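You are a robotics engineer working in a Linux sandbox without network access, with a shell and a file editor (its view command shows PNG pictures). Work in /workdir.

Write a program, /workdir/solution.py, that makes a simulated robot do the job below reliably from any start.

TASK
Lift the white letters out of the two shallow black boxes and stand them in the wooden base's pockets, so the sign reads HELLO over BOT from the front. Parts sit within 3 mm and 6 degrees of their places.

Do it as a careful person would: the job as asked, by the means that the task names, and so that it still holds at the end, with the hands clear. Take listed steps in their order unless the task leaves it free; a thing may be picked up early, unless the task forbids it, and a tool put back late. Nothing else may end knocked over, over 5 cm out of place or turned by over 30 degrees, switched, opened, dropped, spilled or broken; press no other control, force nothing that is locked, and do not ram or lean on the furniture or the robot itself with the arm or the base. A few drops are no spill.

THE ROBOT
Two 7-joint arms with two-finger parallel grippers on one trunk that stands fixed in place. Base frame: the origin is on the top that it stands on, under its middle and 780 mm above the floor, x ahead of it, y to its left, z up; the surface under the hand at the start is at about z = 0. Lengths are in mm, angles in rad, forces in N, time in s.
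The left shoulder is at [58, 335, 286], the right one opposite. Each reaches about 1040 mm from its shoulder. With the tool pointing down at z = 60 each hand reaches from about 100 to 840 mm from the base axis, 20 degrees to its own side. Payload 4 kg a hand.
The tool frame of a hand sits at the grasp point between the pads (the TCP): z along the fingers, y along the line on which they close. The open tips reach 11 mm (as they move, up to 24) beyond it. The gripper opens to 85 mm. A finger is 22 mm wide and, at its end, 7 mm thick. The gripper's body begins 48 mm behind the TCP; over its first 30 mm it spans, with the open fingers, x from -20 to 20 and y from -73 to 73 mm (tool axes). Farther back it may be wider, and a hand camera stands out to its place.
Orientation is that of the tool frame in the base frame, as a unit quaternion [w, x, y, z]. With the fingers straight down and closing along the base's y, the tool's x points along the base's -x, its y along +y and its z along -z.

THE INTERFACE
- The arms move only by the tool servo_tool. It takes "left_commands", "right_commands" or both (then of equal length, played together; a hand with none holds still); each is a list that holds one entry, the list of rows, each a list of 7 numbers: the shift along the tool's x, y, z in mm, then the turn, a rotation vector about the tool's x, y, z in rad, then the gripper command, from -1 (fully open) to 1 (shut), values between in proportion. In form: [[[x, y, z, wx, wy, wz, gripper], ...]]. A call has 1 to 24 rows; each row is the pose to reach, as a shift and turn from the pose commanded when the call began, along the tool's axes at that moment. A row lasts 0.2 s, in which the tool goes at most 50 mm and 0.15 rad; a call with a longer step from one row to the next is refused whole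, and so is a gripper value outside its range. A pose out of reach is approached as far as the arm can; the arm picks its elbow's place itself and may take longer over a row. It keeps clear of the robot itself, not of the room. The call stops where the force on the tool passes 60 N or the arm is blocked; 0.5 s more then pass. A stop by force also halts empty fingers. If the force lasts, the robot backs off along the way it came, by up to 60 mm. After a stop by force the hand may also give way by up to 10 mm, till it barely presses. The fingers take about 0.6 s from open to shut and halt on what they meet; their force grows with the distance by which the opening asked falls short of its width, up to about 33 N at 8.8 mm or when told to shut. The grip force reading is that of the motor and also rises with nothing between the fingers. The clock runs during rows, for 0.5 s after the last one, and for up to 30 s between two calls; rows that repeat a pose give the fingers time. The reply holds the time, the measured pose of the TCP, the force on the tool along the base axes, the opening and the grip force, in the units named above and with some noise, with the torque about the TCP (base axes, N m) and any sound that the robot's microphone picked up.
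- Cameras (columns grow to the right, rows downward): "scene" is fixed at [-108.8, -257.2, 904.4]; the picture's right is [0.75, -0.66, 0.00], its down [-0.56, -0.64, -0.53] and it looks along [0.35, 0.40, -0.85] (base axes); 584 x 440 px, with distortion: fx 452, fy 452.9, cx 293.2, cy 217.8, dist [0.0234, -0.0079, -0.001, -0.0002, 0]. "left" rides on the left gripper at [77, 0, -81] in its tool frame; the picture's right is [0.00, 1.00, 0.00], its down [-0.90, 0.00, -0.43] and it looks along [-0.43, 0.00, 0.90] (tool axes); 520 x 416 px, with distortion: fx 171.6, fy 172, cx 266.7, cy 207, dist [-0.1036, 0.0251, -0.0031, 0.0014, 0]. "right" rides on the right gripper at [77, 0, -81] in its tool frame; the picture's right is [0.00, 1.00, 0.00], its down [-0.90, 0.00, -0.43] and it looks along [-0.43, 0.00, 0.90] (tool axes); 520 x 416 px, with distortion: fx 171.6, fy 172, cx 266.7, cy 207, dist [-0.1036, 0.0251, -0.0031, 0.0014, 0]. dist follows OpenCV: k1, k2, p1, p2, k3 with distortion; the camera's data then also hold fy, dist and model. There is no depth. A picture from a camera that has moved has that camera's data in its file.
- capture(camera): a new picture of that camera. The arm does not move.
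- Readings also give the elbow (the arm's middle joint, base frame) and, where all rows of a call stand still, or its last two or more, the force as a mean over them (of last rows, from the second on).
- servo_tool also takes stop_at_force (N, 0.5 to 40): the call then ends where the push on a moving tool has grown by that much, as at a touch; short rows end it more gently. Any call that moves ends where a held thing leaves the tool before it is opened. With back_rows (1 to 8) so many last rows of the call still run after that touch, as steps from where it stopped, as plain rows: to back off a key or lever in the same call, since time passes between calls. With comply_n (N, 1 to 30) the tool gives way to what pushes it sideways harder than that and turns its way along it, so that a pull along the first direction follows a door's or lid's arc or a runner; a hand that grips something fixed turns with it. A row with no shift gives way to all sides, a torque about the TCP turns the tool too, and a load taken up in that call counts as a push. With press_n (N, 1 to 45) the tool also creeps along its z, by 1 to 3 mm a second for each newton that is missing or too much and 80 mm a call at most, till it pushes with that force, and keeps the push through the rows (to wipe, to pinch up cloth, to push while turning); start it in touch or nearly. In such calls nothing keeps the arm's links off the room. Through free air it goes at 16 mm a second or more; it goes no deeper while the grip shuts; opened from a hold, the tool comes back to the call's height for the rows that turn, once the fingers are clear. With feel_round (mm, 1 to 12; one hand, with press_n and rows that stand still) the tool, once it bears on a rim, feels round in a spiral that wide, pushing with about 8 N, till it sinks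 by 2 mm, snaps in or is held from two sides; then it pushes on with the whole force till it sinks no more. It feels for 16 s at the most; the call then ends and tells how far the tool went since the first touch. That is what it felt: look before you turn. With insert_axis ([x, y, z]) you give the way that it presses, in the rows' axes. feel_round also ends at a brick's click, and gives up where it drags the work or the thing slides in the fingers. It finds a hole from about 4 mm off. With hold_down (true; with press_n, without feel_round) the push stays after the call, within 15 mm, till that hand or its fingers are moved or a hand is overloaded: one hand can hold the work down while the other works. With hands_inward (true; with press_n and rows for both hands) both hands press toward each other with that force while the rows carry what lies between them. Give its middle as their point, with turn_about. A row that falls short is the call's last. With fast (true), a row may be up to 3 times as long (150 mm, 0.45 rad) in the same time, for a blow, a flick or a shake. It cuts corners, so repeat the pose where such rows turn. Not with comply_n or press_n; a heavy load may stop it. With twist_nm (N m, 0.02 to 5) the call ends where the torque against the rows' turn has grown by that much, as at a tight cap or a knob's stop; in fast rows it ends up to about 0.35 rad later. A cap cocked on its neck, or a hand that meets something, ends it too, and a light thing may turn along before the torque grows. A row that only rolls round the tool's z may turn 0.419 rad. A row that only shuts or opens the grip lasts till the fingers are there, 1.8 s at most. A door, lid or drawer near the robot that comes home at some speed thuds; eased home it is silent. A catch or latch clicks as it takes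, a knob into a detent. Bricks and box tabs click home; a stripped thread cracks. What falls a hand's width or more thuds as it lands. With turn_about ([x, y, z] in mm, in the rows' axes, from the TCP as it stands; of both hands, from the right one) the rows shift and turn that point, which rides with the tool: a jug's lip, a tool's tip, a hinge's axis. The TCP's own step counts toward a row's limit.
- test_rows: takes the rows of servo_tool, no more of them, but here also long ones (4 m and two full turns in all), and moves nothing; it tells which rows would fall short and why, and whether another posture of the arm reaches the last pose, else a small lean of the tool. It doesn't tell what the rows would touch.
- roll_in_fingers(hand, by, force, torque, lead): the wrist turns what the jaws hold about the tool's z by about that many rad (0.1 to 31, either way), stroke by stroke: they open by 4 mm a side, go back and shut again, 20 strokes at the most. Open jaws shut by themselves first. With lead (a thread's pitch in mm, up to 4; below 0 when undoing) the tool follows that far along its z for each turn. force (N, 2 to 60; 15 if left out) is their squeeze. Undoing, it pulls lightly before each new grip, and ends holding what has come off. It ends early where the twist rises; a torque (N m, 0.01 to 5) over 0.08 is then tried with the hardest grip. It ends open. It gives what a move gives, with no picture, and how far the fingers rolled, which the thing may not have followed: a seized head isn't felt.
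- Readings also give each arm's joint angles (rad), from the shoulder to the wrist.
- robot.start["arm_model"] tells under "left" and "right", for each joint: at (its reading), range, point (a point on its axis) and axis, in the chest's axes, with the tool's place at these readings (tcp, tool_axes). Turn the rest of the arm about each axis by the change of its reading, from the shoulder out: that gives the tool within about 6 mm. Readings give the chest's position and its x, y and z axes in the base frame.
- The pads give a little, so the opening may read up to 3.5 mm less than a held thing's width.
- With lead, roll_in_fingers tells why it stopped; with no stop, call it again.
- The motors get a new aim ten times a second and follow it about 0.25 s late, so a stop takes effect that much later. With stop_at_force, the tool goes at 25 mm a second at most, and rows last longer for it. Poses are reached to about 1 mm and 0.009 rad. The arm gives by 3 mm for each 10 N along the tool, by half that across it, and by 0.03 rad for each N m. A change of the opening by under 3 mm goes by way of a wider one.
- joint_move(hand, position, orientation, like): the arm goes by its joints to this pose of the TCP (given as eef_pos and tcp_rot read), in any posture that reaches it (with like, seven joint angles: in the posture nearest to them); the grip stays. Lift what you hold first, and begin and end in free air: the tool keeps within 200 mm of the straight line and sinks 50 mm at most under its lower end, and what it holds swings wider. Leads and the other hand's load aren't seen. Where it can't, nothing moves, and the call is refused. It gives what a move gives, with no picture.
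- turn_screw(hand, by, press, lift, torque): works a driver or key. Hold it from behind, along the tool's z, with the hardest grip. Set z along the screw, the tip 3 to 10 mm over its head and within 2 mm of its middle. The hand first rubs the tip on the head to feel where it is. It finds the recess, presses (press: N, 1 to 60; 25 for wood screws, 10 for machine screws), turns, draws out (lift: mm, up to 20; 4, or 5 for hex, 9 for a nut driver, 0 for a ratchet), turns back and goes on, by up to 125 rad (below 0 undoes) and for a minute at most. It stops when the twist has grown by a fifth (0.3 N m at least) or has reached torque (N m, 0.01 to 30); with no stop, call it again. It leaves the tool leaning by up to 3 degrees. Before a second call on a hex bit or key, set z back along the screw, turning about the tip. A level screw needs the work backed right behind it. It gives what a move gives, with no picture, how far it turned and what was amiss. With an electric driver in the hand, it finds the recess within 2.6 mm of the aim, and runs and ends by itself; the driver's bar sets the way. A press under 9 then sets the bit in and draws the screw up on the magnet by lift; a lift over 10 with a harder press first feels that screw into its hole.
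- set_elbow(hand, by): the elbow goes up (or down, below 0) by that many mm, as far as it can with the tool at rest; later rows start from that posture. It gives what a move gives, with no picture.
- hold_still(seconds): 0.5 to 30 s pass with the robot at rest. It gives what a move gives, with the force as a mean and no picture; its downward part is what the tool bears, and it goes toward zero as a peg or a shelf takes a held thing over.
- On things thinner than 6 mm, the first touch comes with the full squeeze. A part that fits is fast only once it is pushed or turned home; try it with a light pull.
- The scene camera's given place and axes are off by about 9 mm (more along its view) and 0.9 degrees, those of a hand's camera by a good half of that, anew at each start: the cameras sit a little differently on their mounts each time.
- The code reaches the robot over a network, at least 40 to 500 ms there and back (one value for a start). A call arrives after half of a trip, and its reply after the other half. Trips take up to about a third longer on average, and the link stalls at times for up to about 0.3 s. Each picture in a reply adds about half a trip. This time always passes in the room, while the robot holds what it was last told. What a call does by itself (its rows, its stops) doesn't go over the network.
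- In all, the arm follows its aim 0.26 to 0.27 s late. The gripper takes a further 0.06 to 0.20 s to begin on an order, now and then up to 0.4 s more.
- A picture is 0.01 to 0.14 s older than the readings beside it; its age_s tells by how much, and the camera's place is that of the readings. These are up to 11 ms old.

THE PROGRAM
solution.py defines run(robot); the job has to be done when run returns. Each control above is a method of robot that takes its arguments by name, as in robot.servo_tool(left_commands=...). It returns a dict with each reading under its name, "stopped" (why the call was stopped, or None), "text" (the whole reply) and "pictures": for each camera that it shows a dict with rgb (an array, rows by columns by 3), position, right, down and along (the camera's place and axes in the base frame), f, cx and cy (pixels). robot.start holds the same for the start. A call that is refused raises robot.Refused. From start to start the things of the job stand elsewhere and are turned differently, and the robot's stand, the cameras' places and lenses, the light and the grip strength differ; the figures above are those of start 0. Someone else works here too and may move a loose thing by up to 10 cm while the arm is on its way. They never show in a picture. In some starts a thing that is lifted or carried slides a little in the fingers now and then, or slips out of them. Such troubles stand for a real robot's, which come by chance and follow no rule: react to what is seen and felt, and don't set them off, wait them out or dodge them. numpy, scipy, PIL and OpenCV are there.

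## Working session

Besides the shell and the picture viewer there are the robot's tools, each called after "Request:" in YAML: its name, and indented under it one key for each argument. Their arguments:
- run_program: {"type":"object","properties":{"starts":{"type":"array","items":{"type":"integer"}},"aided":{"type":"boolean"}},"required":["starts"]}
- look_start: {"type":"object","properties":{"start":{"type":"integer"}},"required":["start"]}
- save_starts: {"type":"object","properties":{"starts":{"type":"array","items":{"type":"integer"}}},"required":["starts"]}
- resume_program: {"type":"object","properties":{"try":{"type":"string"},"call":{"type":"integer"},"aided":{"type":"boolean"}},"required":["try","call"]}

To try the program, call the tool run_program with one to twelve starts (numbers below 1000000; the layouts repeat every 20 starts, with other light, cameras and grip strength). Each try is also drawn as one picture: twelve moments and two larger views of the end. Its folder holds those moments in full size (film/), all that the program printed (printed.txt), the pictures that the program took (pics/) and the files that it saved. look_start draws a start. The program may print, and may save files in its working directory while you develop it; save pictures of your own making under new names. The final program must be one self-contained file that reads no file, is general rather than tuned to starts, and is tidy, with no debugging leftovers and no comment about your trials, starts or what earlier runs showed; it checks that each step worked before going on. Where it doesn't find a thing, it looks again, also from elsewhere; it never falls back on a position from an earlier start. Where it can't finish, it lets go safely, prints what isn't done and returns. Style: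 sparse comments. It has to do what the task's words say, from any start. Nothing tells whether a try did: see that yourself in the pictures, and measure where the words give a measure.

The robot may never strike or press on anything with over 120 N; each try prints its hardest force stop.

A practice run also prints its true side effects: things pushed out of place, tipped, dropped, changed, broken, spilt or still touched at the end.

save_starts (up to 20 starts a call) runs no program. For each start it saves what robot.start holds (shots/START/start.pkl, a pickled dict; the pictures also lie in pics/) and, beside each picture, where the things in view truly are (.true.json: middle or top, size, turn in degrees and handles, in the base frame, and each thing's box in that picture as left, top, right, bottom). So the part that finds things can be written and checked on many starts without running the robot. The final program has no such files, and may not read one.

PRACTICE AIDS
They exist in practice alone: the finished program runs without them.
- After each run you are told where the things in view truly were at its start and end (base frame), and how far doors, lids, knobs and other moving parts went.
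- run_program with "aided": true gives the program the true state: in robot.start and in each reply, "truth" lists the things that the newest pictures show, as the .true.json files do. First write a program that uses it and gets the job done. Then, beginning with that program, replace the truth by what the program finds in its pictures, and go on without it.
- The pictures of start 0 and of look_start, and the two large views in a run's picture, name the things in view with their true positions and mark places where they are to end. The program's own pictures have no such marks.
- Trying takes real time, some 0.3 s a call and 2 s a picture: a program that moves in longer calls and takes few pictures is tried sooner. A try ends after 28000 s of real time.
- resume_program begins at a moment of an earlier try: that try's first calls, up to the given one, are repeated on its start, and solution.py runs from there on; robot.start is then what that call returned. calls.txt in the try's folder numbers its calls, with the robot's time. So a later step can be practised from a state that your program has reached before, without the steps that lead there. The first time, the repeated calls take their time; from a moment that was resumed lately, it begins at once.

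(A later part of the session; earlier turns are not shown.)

View /workdir/v/sc0.png

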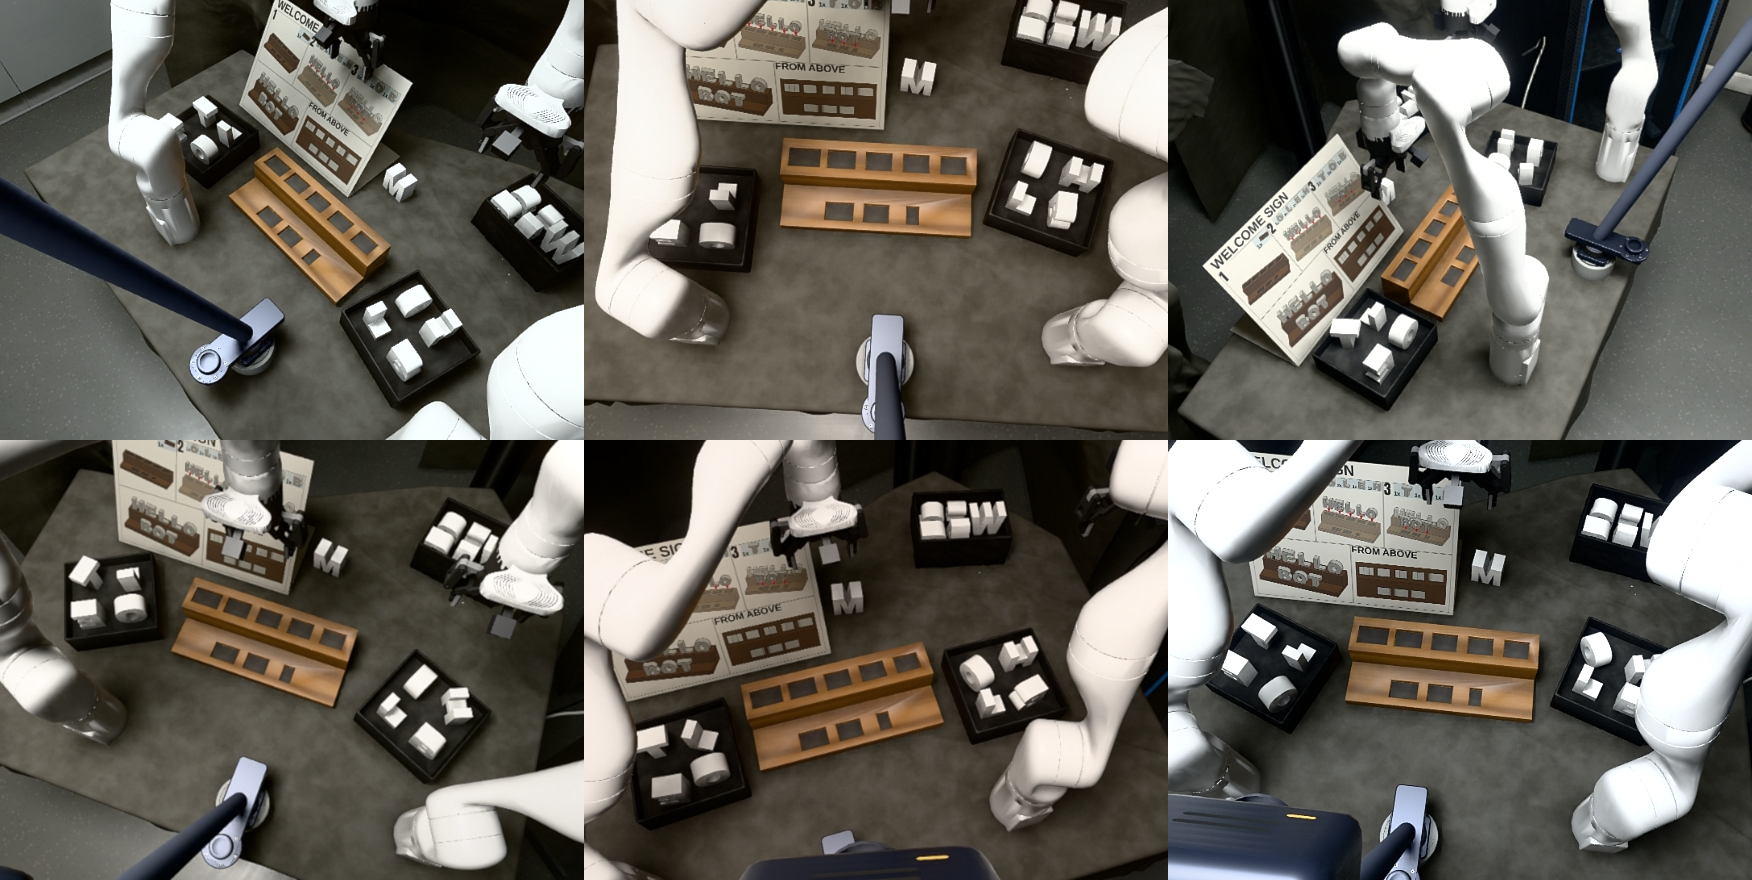

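View /workdir/v/sc6.png

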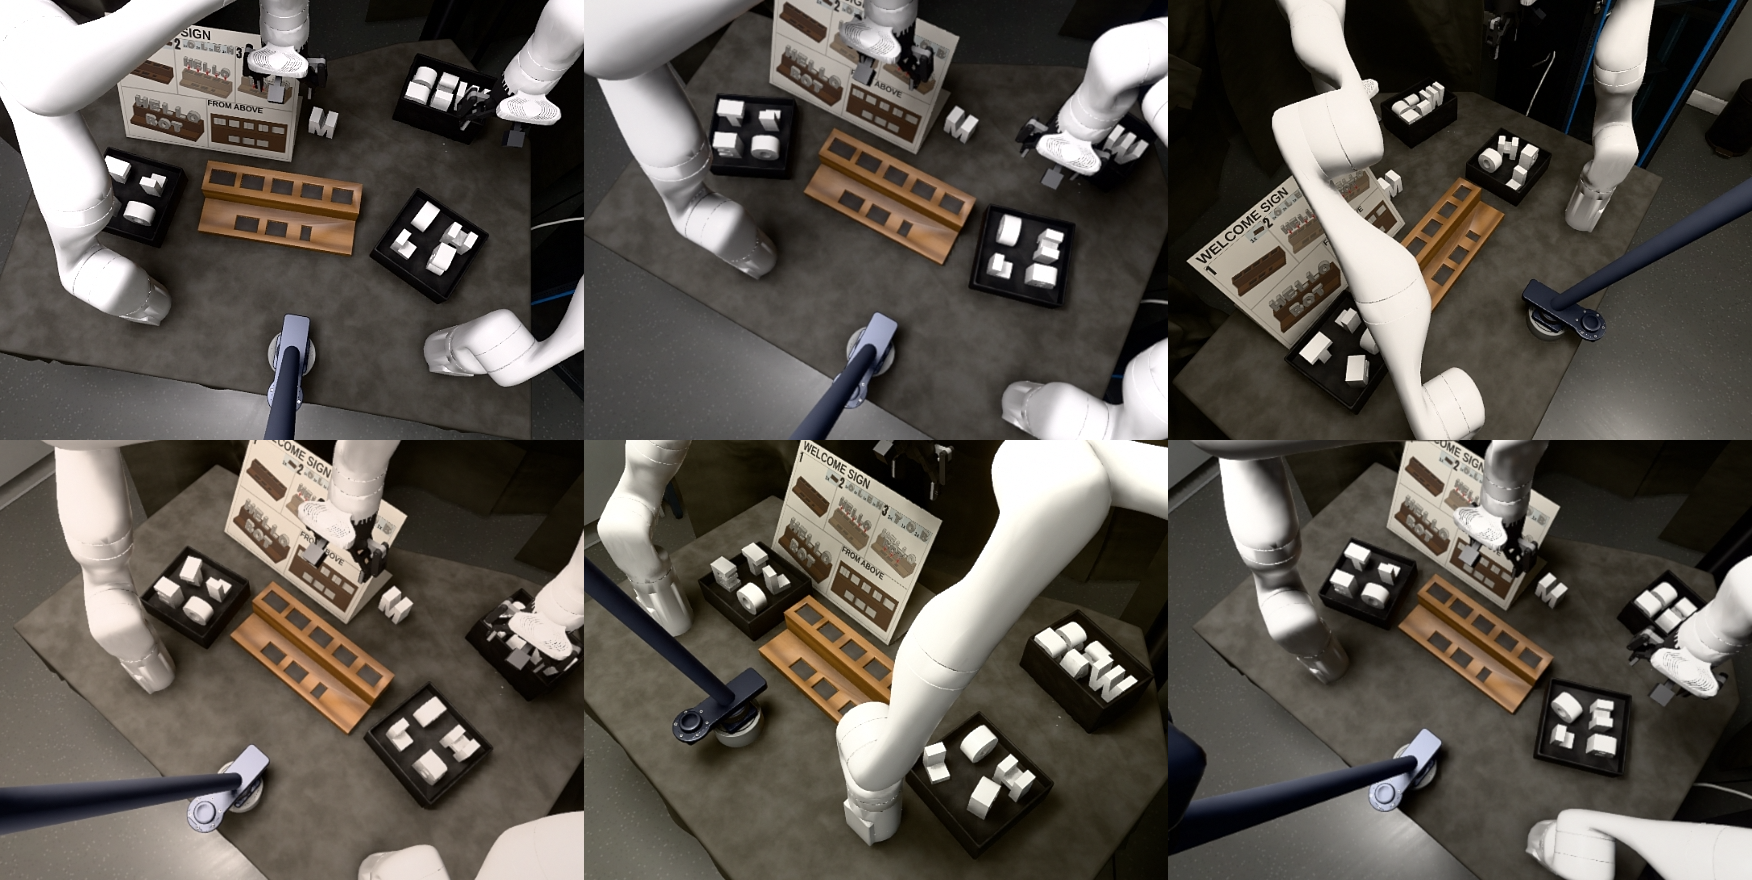

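View /workdir/v/sc12.png

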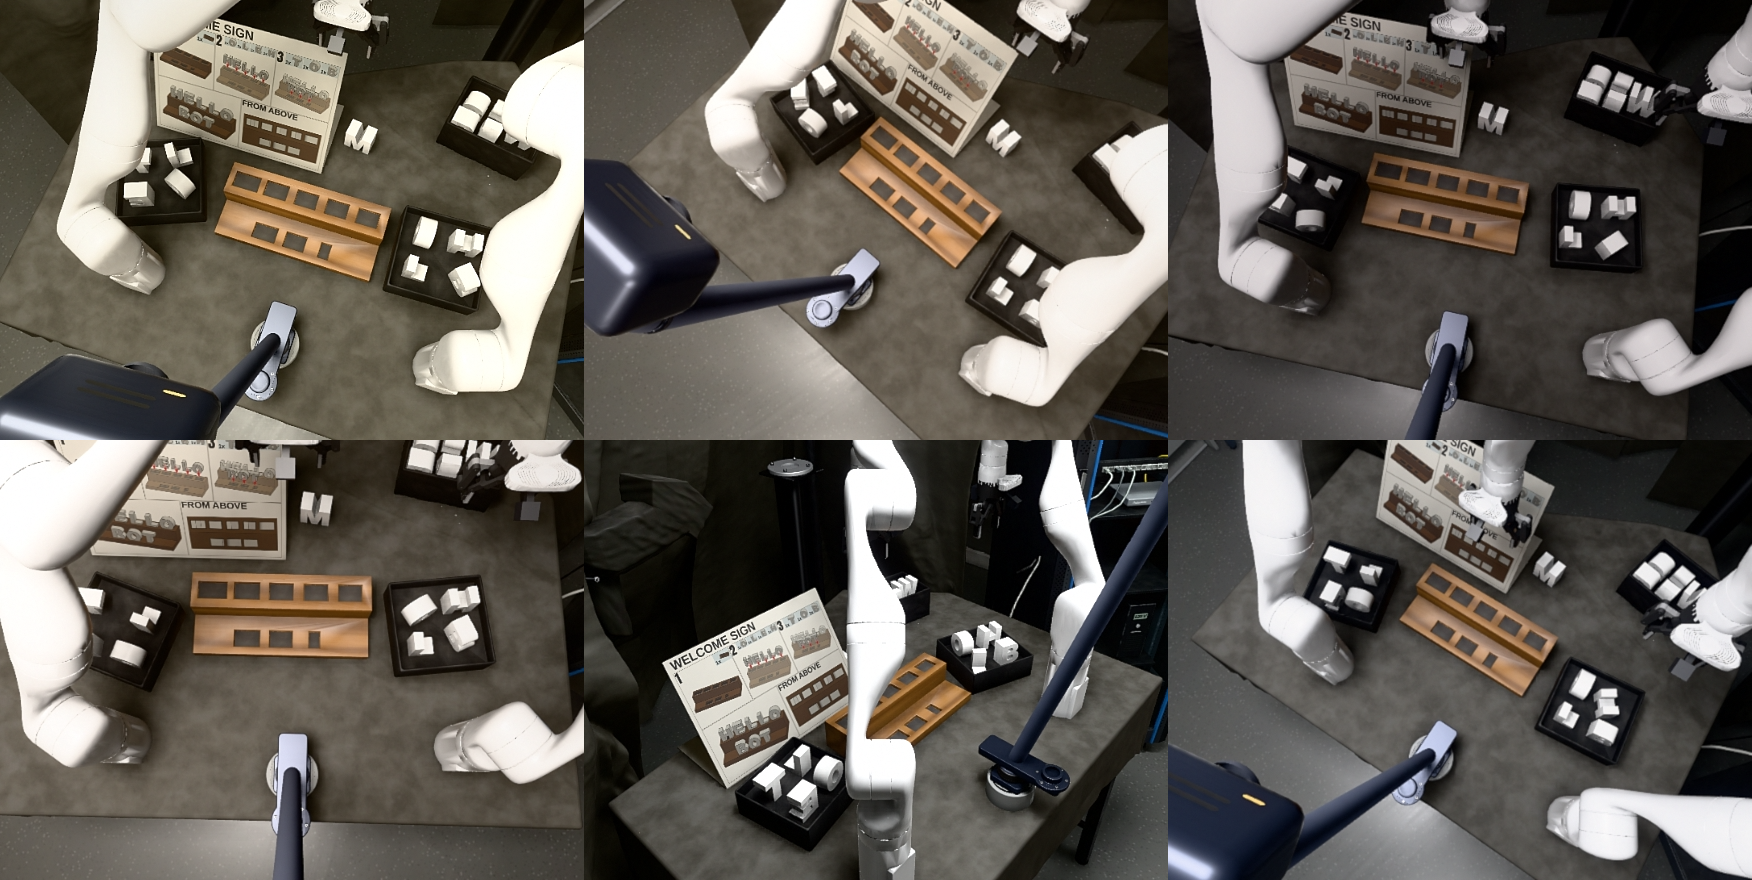

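```bash
cd /workdir; python3 -c "
import pickle,cv2,numpy as np
def g(s): return pickle.load(open(f'shots/{s}/start.pkl','rb'))['pictures']['scene']['rgb'][:,:,::-1]
a=cv2.resize(g(12)[0:300,110:500],None,fx=4,fy=4,interpolation=cv2.INTER_CUBIC); cv2.imwrite('v/a.png',a)
a=cv2.resize(g(16)[140:420,70:470],None,fx=4,fy=4,interpolation=cv2.INTER_CUBIC); cv2.imwrite('v/b.png',a)
"
```

```text
(no output)
```

View /workdir/v/a.png

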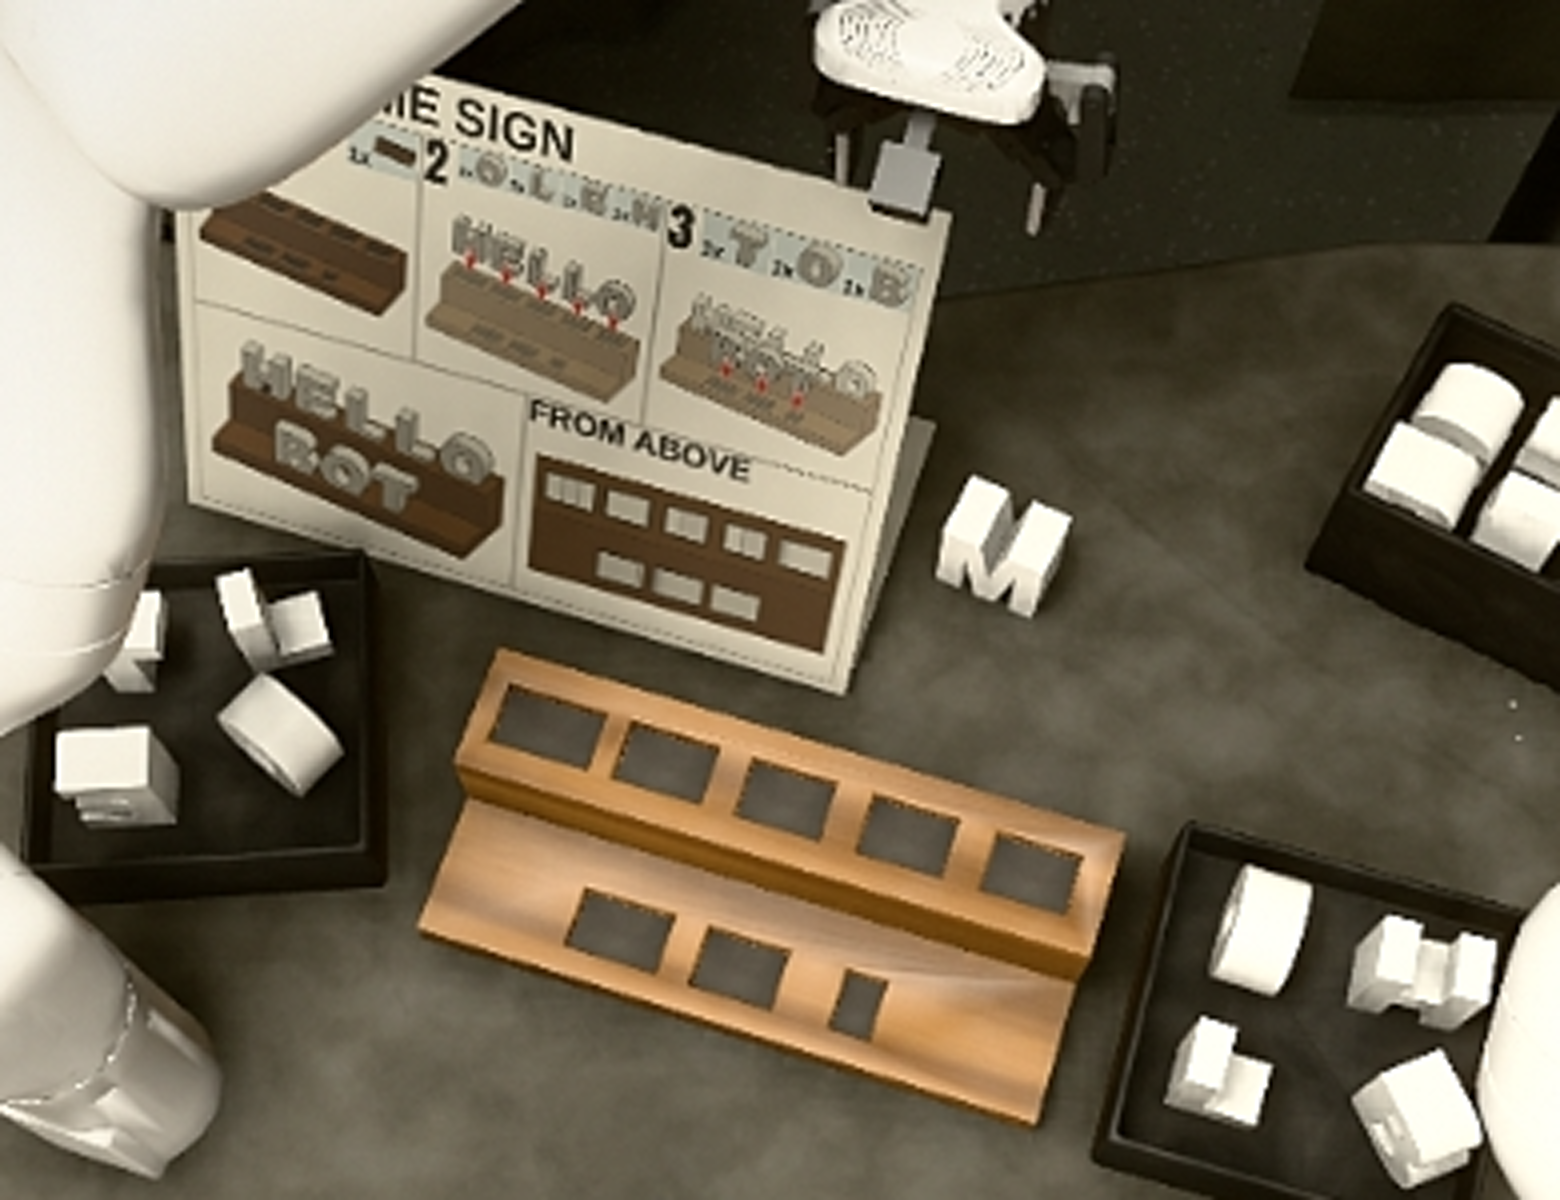

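View /workdir/v/b.png

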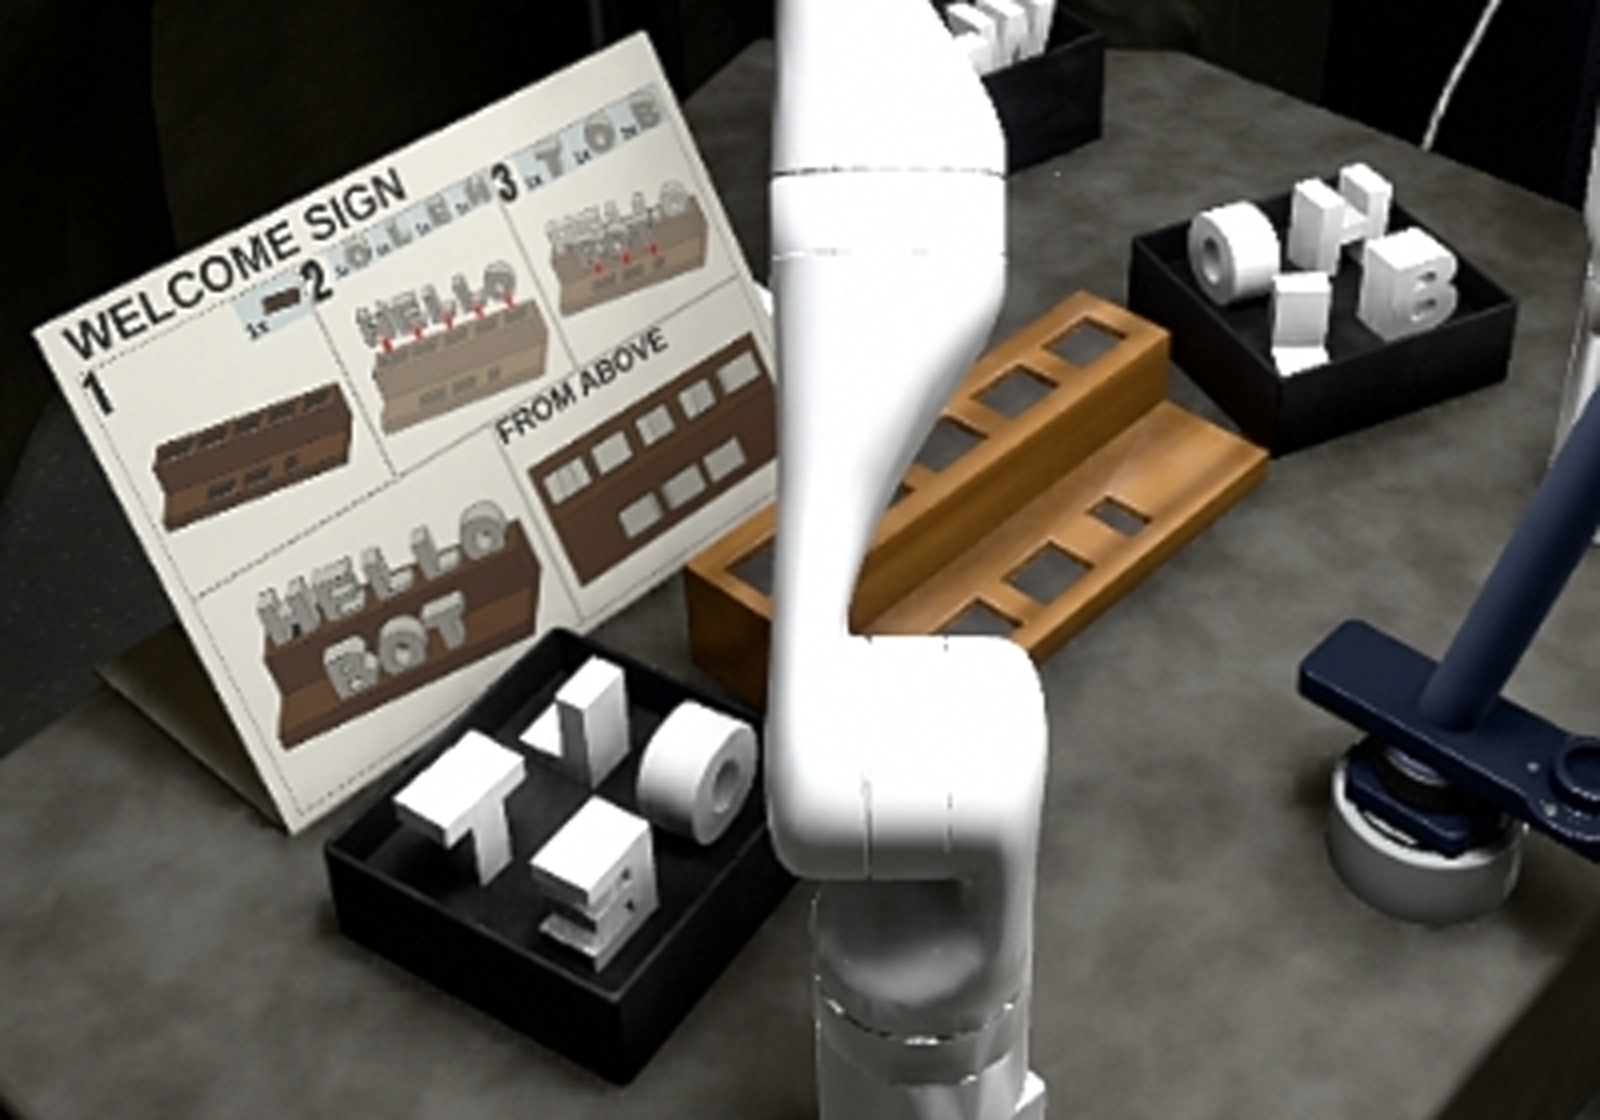

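```bash
cd /workdir; cat > explore1.py <<'E'
import numpy as np, pickle, os, time, sys
from scipy.spatial.transform import Rotation as Rot

def Rq(q): return Rot.from_quat([q[1],q[2],q[3],q[0]]).as_matrix()
DOWN=np.diag([-1.,1,-1])
def down(yaw,pitch=0): return Rot.from_euler('z',yaw,degrees=True).as_matrix()@DOWN@Rot.from_euler('y',pitch,degrees=True).as_matrix()

def run(robot):
    print(os.getcwd(), os.listdir('.'), sys.version, [a for a in dir(robot) if not a.startswith('_')])
    st={'r':robot.start}
    log=[]
    def pose(h): return np.array(st['r'][h+'_eef_pos']),Rq(st['r'][h+'_tcp_rot'])
    def go(h,p,R,g=-1):
        p0,R0=pose(h)
        d=R0.T@(np.array(p)-p0); w=Rot.from_matrix(R0.T@R).as_rotvec()
        n=int(max(np.linalg.norm(d)/40,np.linalg.norm(w)/0.14))+1
        assert n<=23
        rows=[[*(d*(i+1)/n),*(w*(i+1)/n),g] for i in range(n)]
        rows.append(rows[-1])
        t=time.time()
        r=robot.servo_tool(**{h+'_commands':[[[float(x) for x in q] for q in rows]]})
        st['r']=r
        p1,R1=pose(h)
        print(h,np.round(p),'err',np.round(p1-p,1),np.round(Rot.from_matrix(R1@R.T).as_rotvec(),4),r['stopped'],list(r['pictures']),r[h+'_joint angles'],r[h+'_elbow'],r['time_s'],round(time.time()-t,1))
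        return r
    def snap(h,tag):
        r=robot.capture(camera=h)
        log.append((tag,h,r))
        return r
    T={}
    for t in robot.start['truth']: T.setdefault(t['name'],[]).append(t)
    b=np.array(T['stepped sign base'][0]['centre'][:2])
    bx=np.array([x['centre'][:2] for x in T['shallow letter box']])
    print(b,bx)
    L=bx[np.argmax(bx[:,1])]; Rr=bx[np.argmin(bx[:,1])]
    for h in ('left','right'):
        p,R=pose(h); r=go(h,[p[0],p[1],380],R)
    print(r['text'])
    go('left',[330,520,380],down(0))
    def view(h,c,yaw,z,off,tag,g=-1,pitch=0):
        R=down(yaw,pitch)
        p=np.array([c[0],c[1],z])-R[:,0]*off*np.array([1,1,0])
        go(h,p,R,g); snap(h,tag)
    for h,c in (('right',Rr),('left',L)):
        view(h,c,0,260,30,'box')
        for yaw in (0,45,90,135,180,225,270): view(h,c,yaw,150,20,'box')
        view(h,c,270,260,30,'box')
        for yaw in (270,180,90):
            view(h,b,yaw,220,30,'base')
            view(h,b,yaw,140,30,'base')
        for dy in (-130,130):
            view(h,b+[40,dy],90,130,30,'base')
        view(h,b,0,160,30,'base')
        view(h,b,0,260,30,'base')
        go(h,[330,520 if h=='left' else -520,380],down(0))
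    r=robot.capture(camera='scene'); log.append(('scene','scene',r)); print(r['text'])
    pickle.dump(log,open('log.pkl','wb'))
E
cp explore1.py solution.py
```

```text
(no output)
```

Request:
run_program:
  starts: [17]
  aided: true

```text
start 17: the program ran to its end; ended at 86 s after 82 calls; force stops 0; side effects: none; picture: runs/003_start17/film.png
truly, at the start (base frame, mm): letter h middle [316.0, -271.0, 66.0], turned 34.0 degrees; letter e middle [188.0, 415.0, 66.0], turned -169.0 degrees; letter l middle [245.0, -211.0, 66.0], turned -86.0 degrees; letter l middle [295.0, 378.0, 66.0], turned 16.0 degrees; letter o middle [216.0, 357.0, 66.0], turned -72.0 degrees; letter b middle [254.0, -297.0, 66.0], turned -83.0 degrees; letter o middle [327.0, -203.0, 66.0], turned 4.0 degrees; letter t middle [273.0, 461.0, 66.0], turned -78.0 degrees; stepped sign base middle [315.0, 80.0, 39.0], turned -90.0 degrees; sign leaflet middle [550.0, 285.0, 133.0], turned -90.0 degrees; letter m middle [561.0, 12.0, 30.0], turned -98.0 degrees; shallow letter box middle [291.0, -250.0, 33.0], turned -84.0 degrees; letter a middle [640.0, -264.0, 72.0], turned -11.0 degrees; letter r middle [641.0, -204.0, 72.0], turned -101.0 degrees; letter w middle [659.0, -334.0, 72.0], turned -101.0 degrees; shallow letter box middle [244.0, 409.0, 33.0], turned -75.0 degrees
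truly, at the end (base frame, mm): letter h middle [316.0, -271.0, 66.0], turned 34.0 degrees; letter e middle [188.0, 415.0, 66.0], turned -169.0 degrees; letter l middle [245.0, -211.0, 66.0], turned -86.0 degrees; letter l middle [295.0, 378.0, 66.0], turned 16.0 degrees; letter o middle [216.0, 357.0, 66.0], turned -72.0 degrees; letter b middle [254.0, -297.0, 66.0], turned -83.0 degrees; letter o middle [327.0, -203.0, 66.0], turned 4.0 degrees; letter t middle [247.0, 433.0, 66.0], turned -78.0 degrees; shallow letter box middle [244.0, 409.0, 33.0], turned -75.0 degrees; sign leaflet middle [550.0, 285.0, 133.0], turned -90.0 degrees
] err [-0.8  0.8 -0.6] [ 0.0008  0.0018 -0.0094] None [] [-1.782, 0.115, -1.325, 2.45, 0.18, 0.674, 1.11] [41.6, 370.2, 705.0] 47.7 2.3
left [224. 409. 150.] err [ 1.1 -1.4 -0.3] [-0.    -0.004  0.006] None [] [-1.693, -0.012, -1.19, 2.48, -0.021, 0.663, 0.515] [52.7, 317.1, 705.7] 50.0 2.0
left [230. 395. 150.] err [-0.8  0.3  0.8] [-0.0008  0.0018  0.0005] None [] [-1.726, -0.028, -1.281, 2.477, -0.04, 0.674, -0.309] [51.8, 312.5, 706.1] 52.3 1.7
left [244. 389. 150.] err [ 0.8  1.  -0.4] [-0.0042 -0.0014 -0.0028] None [] [-1.475, 0.068, -1.169, 2.452, 0.096, 0.665, -1.337] [53.2, 353.3, 708.8] 54.6 1.9
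left [244. 379. 260.] err [-0.1 -0.7  2.2] [ 0.0014 -0.0042  0.0014] None [] [-1.393, -0.372, -0.75, 2.194, -0.267, 1.234, -0.806] [24.3, 176.6, 675.0] 56.8 1.5
left [315.  50. 220.] err [-0.8 -1.7 -4.9] [0.     0.0028 0.0028] None [] [-1.431, -0.843, -1.475, 1.829, -0.843, 1.473, -1.456] [2.0, 15.0, 562.0] 59.7 1.9
left [315.  50. 140.] err [0.5 2.5 2.4] [-0.0028  0.0028  0.0028] None [] [-1.484, -0.934, -1.587, 1.957, -0.974, 1.337, -1.353] [19.3, -9.0, 533.7] 61.2 1.3
left [285.  80. 220.] err [ 0.3 -1.6 -0.5] [ 0.002 -0.006 -0.008] None [] [-1.34, -0.49, -1.723, 1.944, -0.527, 1.168, -0.171] [1.0, 136.9, 652.9] 64.7 2.8
left [285.  80. 140.] err [-1.   0.1 -1.2] [0.006 0.008 0.004] None [] [-1.494, -0.611, -1.888, 2.082, -0.71, 0.988, -0.012] [27.2, 83.5, 627.9] 66.2 1.2
left [315. 110. 220.] err [0.7 0.8 1.6] [-0.0028 -0.0028 -0.0014] None [] [-1.717, -0.271, -2.182, 1.951, -0.26, 1.044, 1.222] [61.8, 210.9, 691.2] 69.7 2.6
left [315. 110. 140.] err [-0.5  0.9 -0.8] [0.     0.     0.0014] None [] [-1.845, -0.424, -2.283, 2.094, -0.443, 0.81, 1.4] [93.4, 153.1, 665.5] 71.4 1.5
left [355. -20. 130.] err [-1.1 -0.2  1.1] [ 0.0014 -0.0014  0.    ] None [] [-1.826, -0.66, -2.368, 1.716, -0.536, 0.991, 1.225] [109.8, 73.1, 616.0] 73.3 1.7
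left [355. 240. 130.] err [-0.3 -1.5 -1.8] [0.     0.     0.0014] None [] [-2.241, -0.394, -2.279, 2.19, -0.45, 0.738, 1.836] [151.5, 187.4, 672.9] 76.0 2.4
left [345.  80. 160.] err [0.5 1.1 1.2] [ 0.     0.002 -0.004] None [] [-2.162, -0.379, -2.71, 1.943, -0.206, 0.864, 2.705] [134.5, 189.7, 676.3] 79.5 2.1
left [345.  80. 260.] err [ 1.3  0.  -0.6] [-0.002  0.    -0.002] None [] [-2.122, -0.246, -2.683, 1.756, -0.12, 1.166, 2.618] [101.0, 234.1, 694.0] 81.2 1.2
left [330 520 380] err [-2.3 -1.3 -1.2] [-0.002  0.002 -0.002] None [] [-1.653, 0.646, -1.885, 1.567, 0.621, 1.763, 2.972] [25.4, 577.7, 628.7] 85.3 3.6
taken
```

```bash
cd /workdir; ls runs/003_start17 runs/003_start17/* | head -80; cat runs/003_start17/printed.txt; head -5 runs/003_start17/calls.txt | cut -c1-300
```

```text
runs/003_start17/calls.txt
runs/003_start17/film.png
runs/003_start17/log.pkl
runs/003_start17/printed.txt
runs/003_start17/solution.py

runs/003_start17:
calls.txt
film
film.png
log.pkl
pics
printed.txt
solution.py

runs/003_start17/film:
00_0s.png
01_7s.png
02_18s.png
03_23s.png
04_28s.png
05_43s.png
06_50s.png
07_65s.png
08_70s.png
09_76s.png
10_85s.png
11_86s.png

runs/003_start17/pics:
000_left.json
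000_left.png
000_right.json
000_right.png
000_scene.json
000_scene.png
006_right.json
006_right.png
008_right.json
008_right.png
011_right.json
011_right.png
013_right.json
013_right.png
015_right.json
015_right.png
018_right.json
018_right.png
020_right.json
020_right.png
022_right.json
022_right.png
024_right.json
024_right.png
026_right.json
026_right.png
029_right.json
029_right.png
031_right.json
031_right.png
033_right.json
033_right.png
035_right.json
035_right.png
038_right.json
038_right.png
040_right.json
040_right.png
042_right.json
042_right.png
044_right.json
044_right.png
046_right.json
046_right.png
050_left.json
050_left.png
052_left.json
052_left.png
055_left.json
055_left.png
/workdir/runs/003_start17 ['.link', 'solution.py', 'printed.txt', 'pics'] 3.13.15 (main, Aug  5 2026, 12:25:43) [GCC 15.3.0] ['Refused', 'start']
[315.  80.] [[ 291. -250.]
 [ 244.  409.]]
left [442. 125. 380.] err [-1.4  0.4 -2.1] [ 0.    -0.002 -0.002] None [] [0.007, 0.368, -0.747, 1.276, 0.248, 1.588, 2.428] [207.0, 338.7, 679.9] 1.5 1.5
right [ 370. -273.  380.] err [-0.1 -0.5  0.2] [0. 0. 0.] None [] [2.042, -0.511, 1.223, 1.648, 0.482, 1.669, 2.328] [158.7, -508.0, 656.7] 2.5 1.0
time_s: 2.5
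left_eef_pos: [441.1, 125.3, 377.8]
left_tcp_rot: [0.0, 0.0, 1.0, 0.0]
left_contact_force: [0.5, 0.6, -0.5]
left_torque: [-0.02, -0.03, 0.01]
left_gripper_width: 85.1
left_grasp_force: 0.1
left_joint angles: [0.007, 0.37, -0.745, 1.274, 0.248, 1.59, 2.428]
left_elbow: [205.8, 334.4, 680.4]
right_eef_pos: [370.4, -273.2, 380.2]
right_tcp_rot: [0.001, 0.001, 1.0, 0.0]
right_contact_force: [1.1, -0.8, 0.2]
right_torque: [0.02, -0.03, 0.02]
right_gripper_width: 85.5
right_grasp_force: 0.1
right_joint angles: [2.042, -0.511, 1.223, 1.648, 0.482, 1.669, 2.328]
right_elbow: [158.7, -508.0, 656.7]
right joints allow a turn about the tool's z of: [5.934, -1.222]
chest position: [0.1, -0.1, 285.8]
chest axes: [[1.0, 0.0, 0.0], [0.0, 1.0, 0.0], [0.0, 0.0, 1.0]]
left [330 520 380] err [ 0.2 -0.4  4.6] [-0.002 -0.002  0.   ] None [] [-1.688, 0.574, -1.819, 1.546, 0.56, 1.723, 3.063] [18.9, 550.4, 644.7] 6.6 3.4
right [ 321. -250.  260.] err [ 3.  -0.7 -0.6] [ 0.    -0.002 -0.002] None [] [2.047, -0.52, 1.26, 2.068, 0.517, 1.286, 2.152] [162.5, -506.8, 655.1] 8.3 2.4
right [ 311. -250.  150.] err [-1.9 -1.4  0.3] [ 0.     0.    -0.002] None [] [2.29, -0.552, 1.62, 2.334, 0.719, 0.918, 1.99] [211.6, -484.3, 647.2] 10.0 1.4
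right [ 305. -236.  150.] err [-1.2  2.6 -0.1] [-0.0011 -0.0026  0.0068] None [] [2.393, -0.737, 1.478, 2.334, 0.862, 1.087, 2.491] [271.7, -510.4, 604.1] 12.4 2.1
right [ 291. -230.  150.] err [0.7 0.1 0.3] [ 0.0057  0.0028 -0.0028] None [] [2.505, -1.042, 1.234, 2.356, 0.969, 1.41, 2.948] [354.3, -536.5, 503.2] 14.7 1.8
right [ 277. -236.  150.] err [1.4 1.3 0.2] [ 0.0011 -0.0026 -0.1329] None [] [2.864, -1.522, 0.763, 2.388, 0.89, 2.049, 3.063] [466.3, -437.8, 309.7] 16.8 1.6
right [ 271. -250.  150.] err [ 6.2 14.7  0.4] [ 0.0021 -0.0021 -0.9112] None [] [2.866, -1.52, 0.761, 2.389, 0.887, 2.047, 3.067] [465.9, -435.4, 313.4] 17.9 1.0
right [ 277. -264.  150.] err [-0.7 29.6  0.2] [ 9.0000e-04 -2.1000e-03 -1.6966e+00] None [] [2.868, -1.518, 0.763, 2.389, 0.887, 2.044, 3.063] [464.1, -433.0, 313.4] 19.0 0.8
right [ 291. -270.  150.] err [-15.3  35.1   0.2] [ 1.9000e-03 -1.9000e-03 -2.4712e+00] None [] [2.869, -1.518, 0.759, 2.393, 0.883, 2.046, 3.067] [464.1, -433.0, 313.4] 20.1 0.8
right [ 291. -280.  260.] err [ -16.8   45.5 -109.8] [ 0.0037 -0.0148 -2.4623] None [] [2.878, -1.51, 0.764, 2.396, 0.88, 2.042, 3.063] [467.3, -431.3, 316.3] 21.2 1.0
right [315.  50. 220.] err [ -41.3 -283.4  -69.8] [ 0.0055 -0.0129 -2.4533] None [] [2.883, -1.51, 0.764, 2.396, 0.88, 2.042, 3.067] [467.6, -430.1, 315.2] 22.3 0.9
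right [315.  50. 140.] err [ -41.9 -282.5   10.2] [ 0.0055 -0.0129 -2.4444] None [] [2.896, -1.515, 0.756, 2.396, 0.876, 2.051, 3.061] [471.3, -427.3, 315.1] 23.4 1.4
right [285.  80. 220.] err [ -12.7 -300.7  -68. ] [-0.0041 -0.0124 -0.8476] None [] [2.934, -1.508, 0.771, 2.382, 0.89, 2.046, 3.067] [473.2, -409.2, 313.7] 24.5 0.8
right [285.  80. 140.] err [ -14.8 -290.6   11.9] [ 0.0021 -0.0144 -0.8234] None [] [2.965, -1.504, 0.78, 2.382, 0.906, 2.039, 3.068] [473.1, -395.2, 322.2] 25.6 0.9
right [315. 110. 220.] err [ -26.5 -193.   -40.9] [-0.0043 -0.0071  0.4419] None [] [3.061, -1.171, 1.218, 2.077, 1.056, 1.667, 3.063] [442.8, -352.0, 454.3] 27.3 1.2
right [315. 110. 140.] err [ -26.  -185.3   37.2] [-0.0014 -0.0071  0.4159] None [] [3.063, -1.134, 1.267, 2.065, 1.052, 1.613, 3.065] [438.7, -353.9, 471.5] 28.5 0.9
right [355. -20. 130.] err [-28.9 -25.8  21.9] [ 0.0127 -0.0042  0.1841] None [] [3.06, -0.991, 1.566, 1.97, 1.031, 1.349, 3.065] [404.3, -346.2, 522.1] 29.8 1.2
right [355. 240. 130.] err [ -27.7 -283.9   21.9] [ 0.0142 -0.0057  0.1785] None [] [3.061, -0.991, 1.567, 1.967, 1.035, 1.347, 3.06] [409.6, -344.1, 521.0] 30.9 0.8
right [345.  80. 160.] err [ -16.7 -122.1   -7.1] [ 0.0045 -0.0249  1.7052] None [] [3.063, -0.935, 1.62, 1.967, 1.004, 1.286, 3.051] [396.6, -344.3, 541.2] 32.1 0.8
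right [345.  80. 260.] err [ -15.6 -121.3 -105.5] [ 0.0068 -0.0271  1.691 ] None [] [3.061, -0.951, 1.602, 1.962, 1.012, 1.307, 3.03] [396.2, -347.0, 534.2] 33.2 1.0
right [ 330 -520  380] err [-0.2  0.2  2.3] [ 0.004  0.006 -0.002] None [] [1.55, -0.822, 1.037, 1.597, 0.735, 1.937, 2.756] [62.4, -636.8, 578.4] 37.1 3.2
left [274. 409. 260.] err [1.7 0.2 0.3] [0.002 0.    0.   ] None [] [-1.672, 0.672, -2.037, 2.115, 0.6, 1.405, 2.559] [22.5, 585.1, 621.0] 39.0 2.3
left [264. 409. 150.] err [-1.2 -1.  -1.2] [0. 0. 0.] None [] [-1.511, 0.698, -1.709, 2.395, 0.827, 1.045, 2.403] [64.8, 596.2, 612.3] 40.7 1.0
left [258. 423. 150.] err [ 0.6  1.  -0.9] [ 0.      0.     -0.0014] None [] [-1.623, 0.508, -1.562, 2.388, 0.686, 0.878, 1.939] [36.1, 527.9, 655.0] 43.0 1.6
left [244. 429. 150.] err [-0.1  0.1  0.2] [-0.0014  0.0014  0.0057] None [] [-1.733, 0.307, -1.45, 2.412, 0.457, 0.747, 1.508] [28.4, 449.4, 687.6] 45.3 1.6
left [230. 423. 150.] err [-0.8  0.8 -0.6] [ 0.0008  0.0018 -0.0094] None [] [-1.782, 0.115, -1.325, 2.45, 0.18, 0.674, 1.11] [41.6, 370.2, 705.0] 47.7 2.3
left [224. 409. 150.] err [ 1.1 -1.4 -0.3] [-0.    -0.004  0.006] None [] [-1.693, -0.012, -1.19, 2.48, -0.021, 0.663, 0.515] [52.7, 317.1, 705.7] 50.0 2.0
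left [230. 395. 150.] err [-0.8  0.3  0.8] [-0.0008  0.0018  0.0005] None [] [-1.726, -0.028, -1.281, 2.477, -0.04, 0.674, -0.309] [51.8, 312.5, 706.1] 52.3 1.7
left [244. 389. 150.] err [ 0.8  1.  -0.4] [-0.0042 -0.0014 -0.0028] None [] [-1.475, 0.068, -1.169, 2.452, 0.096, 0.665, -1.337] [53.2, 353.3, 708.8] 54.6 1.9
left [244. 379. 260.] err [-0.1 -0.7  2.2] [ 0.0014 -0.0042  0.0014] None [] [-1.393, -0.372, -0.75, 2.194, -0.267, 1.234, -0.806] [24.3, 176.6, 675.0] 56.8 1.5
left [315.  50. 220.] err [-0.8 -1.7 -4.9] [0.     0.0028 0.0028] None [] [-1.431, -0.843, -1.475, 1.829, -0.843, 1.473, -1.456] [2.0, 15.0, 562.0] 59.7 1.9
left [315.  50. 140.] err [0.5 2.5 2.4] [-0.0028  0.0028  0.0028] None [] [-1.484, -0.934, -1.587, 1.957, -0.974, 1.337, -1.353] [19.3, -9.0, 533.7] 61.2 1.3
left [285.  80. 220.] err [ 0.3 -1.6 -0.5] [ 0.002 -0.006 -0.008] None [] [-1.34, -0.49, -1.723, 1.944, -0.527, 1.168, -0.171] [1.0, 136.9, 652.9] 64.7 2.8
left [285.  80. 140.] err [-1.   0.1 -1.2] [0.006 0.008 0.004] None [] [-1.494, -0.611, -1.888, 2.082, -0.71, 0.988, -0.012] [27.2, 83.5, 627.9] 66.2 1.2
left [315. 110. 220.] err [0.7 0.8 1.6] [-0.0028 -0.0028 -0.0014] None [] [-1.717, -0.271, -2.182, 1.951, -0.26, 1.044, 1.222] [61.8, 210.9, 691.2] 69.7 2.6
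left [315. 110. 140.] err [-0.5  0.9 -0.8] [0.     0.     0.0014] None [] [-1.845, -0.424, -2.283, 2.094, -0.443, 0.81, 1.4] [93.4, 153.1, 665.5] 71.4 1.5
left [355. -20. 130.] err [-1.1 -0.2  1.1] [ 0.0014 -0.0014  0.    ] None [] [-1.826, -0.66, -2.368, 1.716, -0.536, 0.991, 1.225] [109.8, 73.1, 616.0] 73.3 1.7
left [355. 240. 130.] err [-0.3 -1.5 -1.8] [0.     0.     0.0014] None [] [-2.241, -0.394, -2.279, 2.19, -0.45, 0.738, 1.836] [151.5, 187.4, 672.9] 76.0 2.4
left [345.  80. 160.] err [0.5 1.1 1.2] [ 0.     0.002 -0.004] None [] [-2.162, -0.379, -2.71, 1.943, -0.206, 0.864, 2.705] [134.5, 189.7, 676.3] 79.5 2.1
left [345.  80. 260.] err [ 1.3  0.  -0.6] [-0.002  0.    -0.002] None [] [-2.122, -0.246, -2.683, 1.756, -0.12, 1.166, 2.618] [101.0, 234.1, 694.0] 81.2 1.2
left [330 520 380] err [-2.3 -1.3 -1.2] [-0.002  0.002 -0.002] None [] [-1.653, 0.646, -1.885, 1.567, 0.621, 1.763, 2.972] [25.4, 577.7, 628.7] 85.3 3.6
taken
1 1.5 s servo_tool
2 2.5 s servo_tool
3 6.6 s servo_tool
4 8.3 s servo_tool
5 8.5 s capture
```

View /workdir/runs/003_start17/film.png

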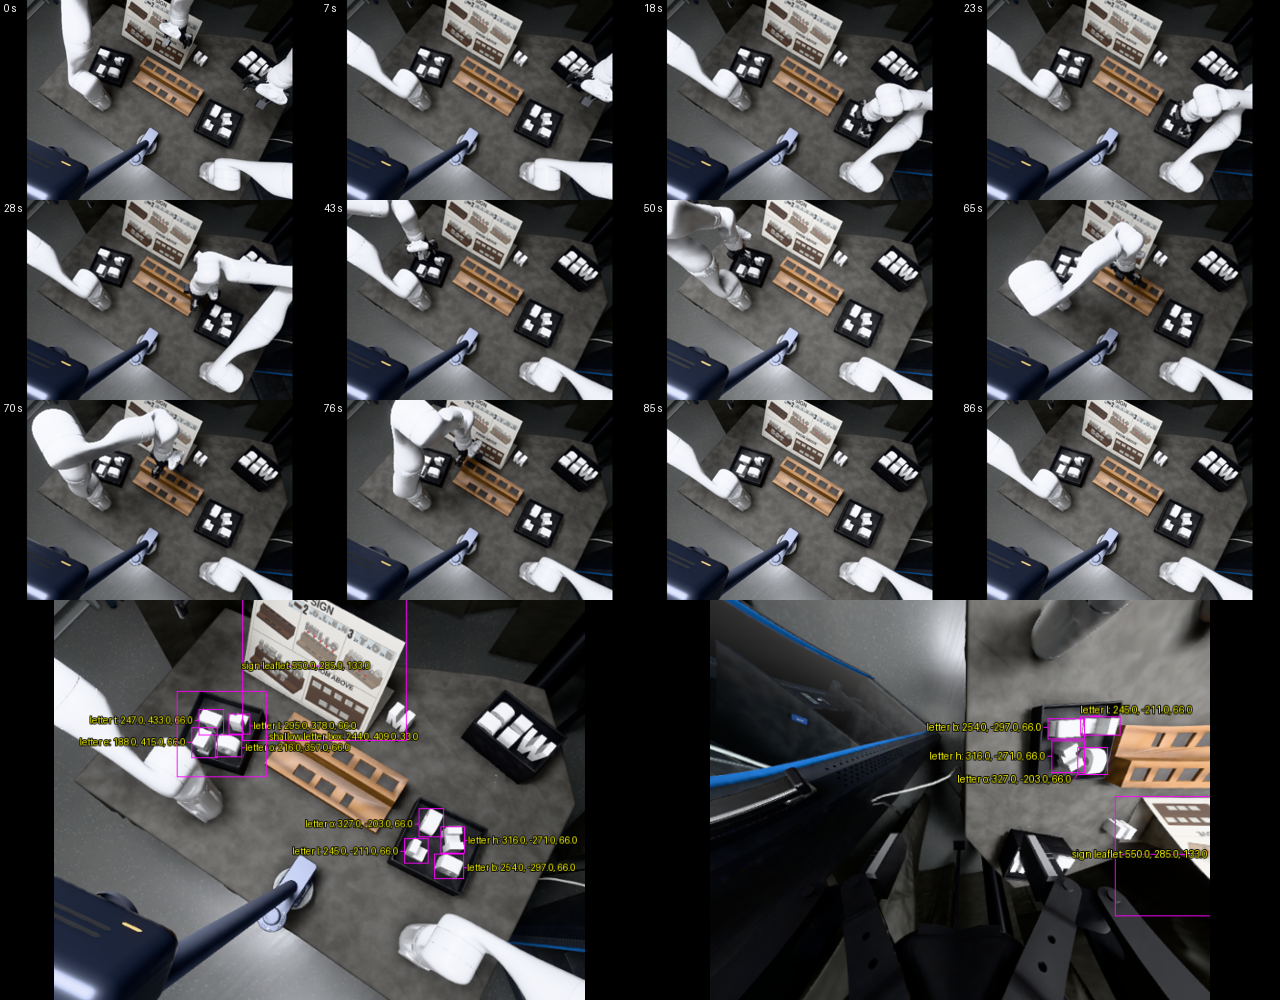

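```bash
cd /workdir; cat > mont.py <<'E'
import cv2,numpy as np
def mont(ims,fn,cols=3,scale=1,labels=None):
    ims=[cv2.resize(np.ascontiguousarray(i),None,fx=scale,fy=scale,interpolation=cv2.INTER_CUBIC) if scale!=1 else np.ascontiguousarray(i).copy() for i in ims]
    h=max(i.shape[0] for i in ims); w=max(i.shape[1] for i in ims)
    rows=(len(ims)+cols-1)//cols
    W=np.zeros((h*rows,w*cols,3),np.uint8)
    for k,i in enumerate(ims):
        if i.ndim==2: i=np.dstack([i]*3)
        i=np.ascontiguousarray(i)
        if labels: cv2.putText(i,str(labels[k]),(3,14),cv2.FONT_HERSHEY_SIMPLEX,0.45,(255,255,0),1)
        W[h*(k//cols):h*(k//cols)+i.shape[0],w*(k%cols):w*(k%cols)+i.shape[1]]=i
    cv2.imwrite(fn,W[:,:,::-1])
E
python3 -c "
import pickle
from mont import mont
L=pickle.load(open('runs/003_start17/log.pkl','rb'))
print(len(L)); 
r=L[21][2]; print(r['text']); print({k:v for k,v in r['pictures']['left'].items() if k!='rgb'}); print(r.keys()); print(r['truth'])
idx=[19,20,22,24,29,30,33,34,36]
mont([L[i][2]['pictures'][L[i][1]]['rgb'] for i in idx],'v/a.png',labels=idx)
"
```

```text
39
taken
{'position': array([204.1, 368.8, 230.1]), 'right': array([-7.053e-01,  7.089e-01,  1.000e-04]), 'down': array([0.64  , 0.6368, 0.43  ]), 'along': array([ 0.3048,  0.3033, -0.9028]), 'f': 171.6, 'cx': 266.7, 'cy': 207.0, 'fy': 172.0, 'dist': array([-0.1036,  0.0251, -0.0031,  0.0014,  0.    ]), 'model': 'radial', 'age_s': 0.112}
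dict_keys(['stopped', 'text', 'taken', 'truth', 'pictures'])
[{'name': 'letter h', 'centre': [316.0, -271.0, 66.0], 'size': [57.0, 34.0, 60.0], 'yaw': 34.0, 'tilt': 0, 'foot_top_z': [36.0, 96.0]}, {'name': 'letter e', 'centre': [188.0, 415.0, 66.0], 'size': [50.0, 34.0, 60.0], 'yaw': -169.0, 'tilt': 0, 'foot_top_z': [36.0, 96.0]}, {'name': 'letter l', 'centre': [245.0, -211.0, 66.0], 'size': [47.0, 34.0, 60.0], 'yaw': -86.0, 'tilt': 0, 'foot_top_z': [36.0, 96.0]}, {'name': 'letter l', 'centre': [295.0, 378.0, 66.0], 'size': [47.0, 34.0, 60.0], 'yaw': 16.0, 'tilt': 0, 'foot_top_z': [36.0, 96.0]}, {'name': 'letter o', 'centre': [216.0, 357.0, 66.0], 'size': [61.0, 34.0, 60.0], 'yaw': -72.0, 'tilt': 0, 'foot_top_z': [36.0, 96.0]}, {'name': 'letter b', 'centre': [254.0, -297.0, 66.0], 'size': [55.0, 34.0, 60.0], 'yaw': -83.0, 'tilt': 0, 'foot_top_z': [36.0, 96.0]}, {'name': 'letter o', 'centre': [327.0, -203.0, 66.0], 'size': [61.0, 34.0, 60.0], 'yaw': 4.0, 'tilt': 0, 'foot_top_z': [36.0, 96.0]}, {'name': 'letter t', 'centre': [273.0, 461.0, 66.0], 'size': [56.0, 34.0, 60.0], 'yaw': -78.0, 'tilt': 0, 'foot_top_z': [36.0, 96.0]}, {'name': 'shallow letter box', 'centre': [244.0, 409.0, 33.0], 'size': [190.0, 185.0, 66.0], 'yaw': -75.0, 'tilt': 0, 'foot_top_z': [0.0, 66.0]}, {'name': 'sign leaflet', 'centre': [550.0, 285.0, 133.0], 'size': [420.0, 193.0, 265.0], 'yaw': -90.0, 'tilt': 0, 'foot_top_z': [0.0, 265.0]}, {'name': 'stepped sign base', 'centre': [315.0, 80.0, 39.0], 'size': [360.0, 154.0, 78.0], 'yaw': -90.0, 'tilt': 0, 'foot_top_z': [0.0, 78.0]}]
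```

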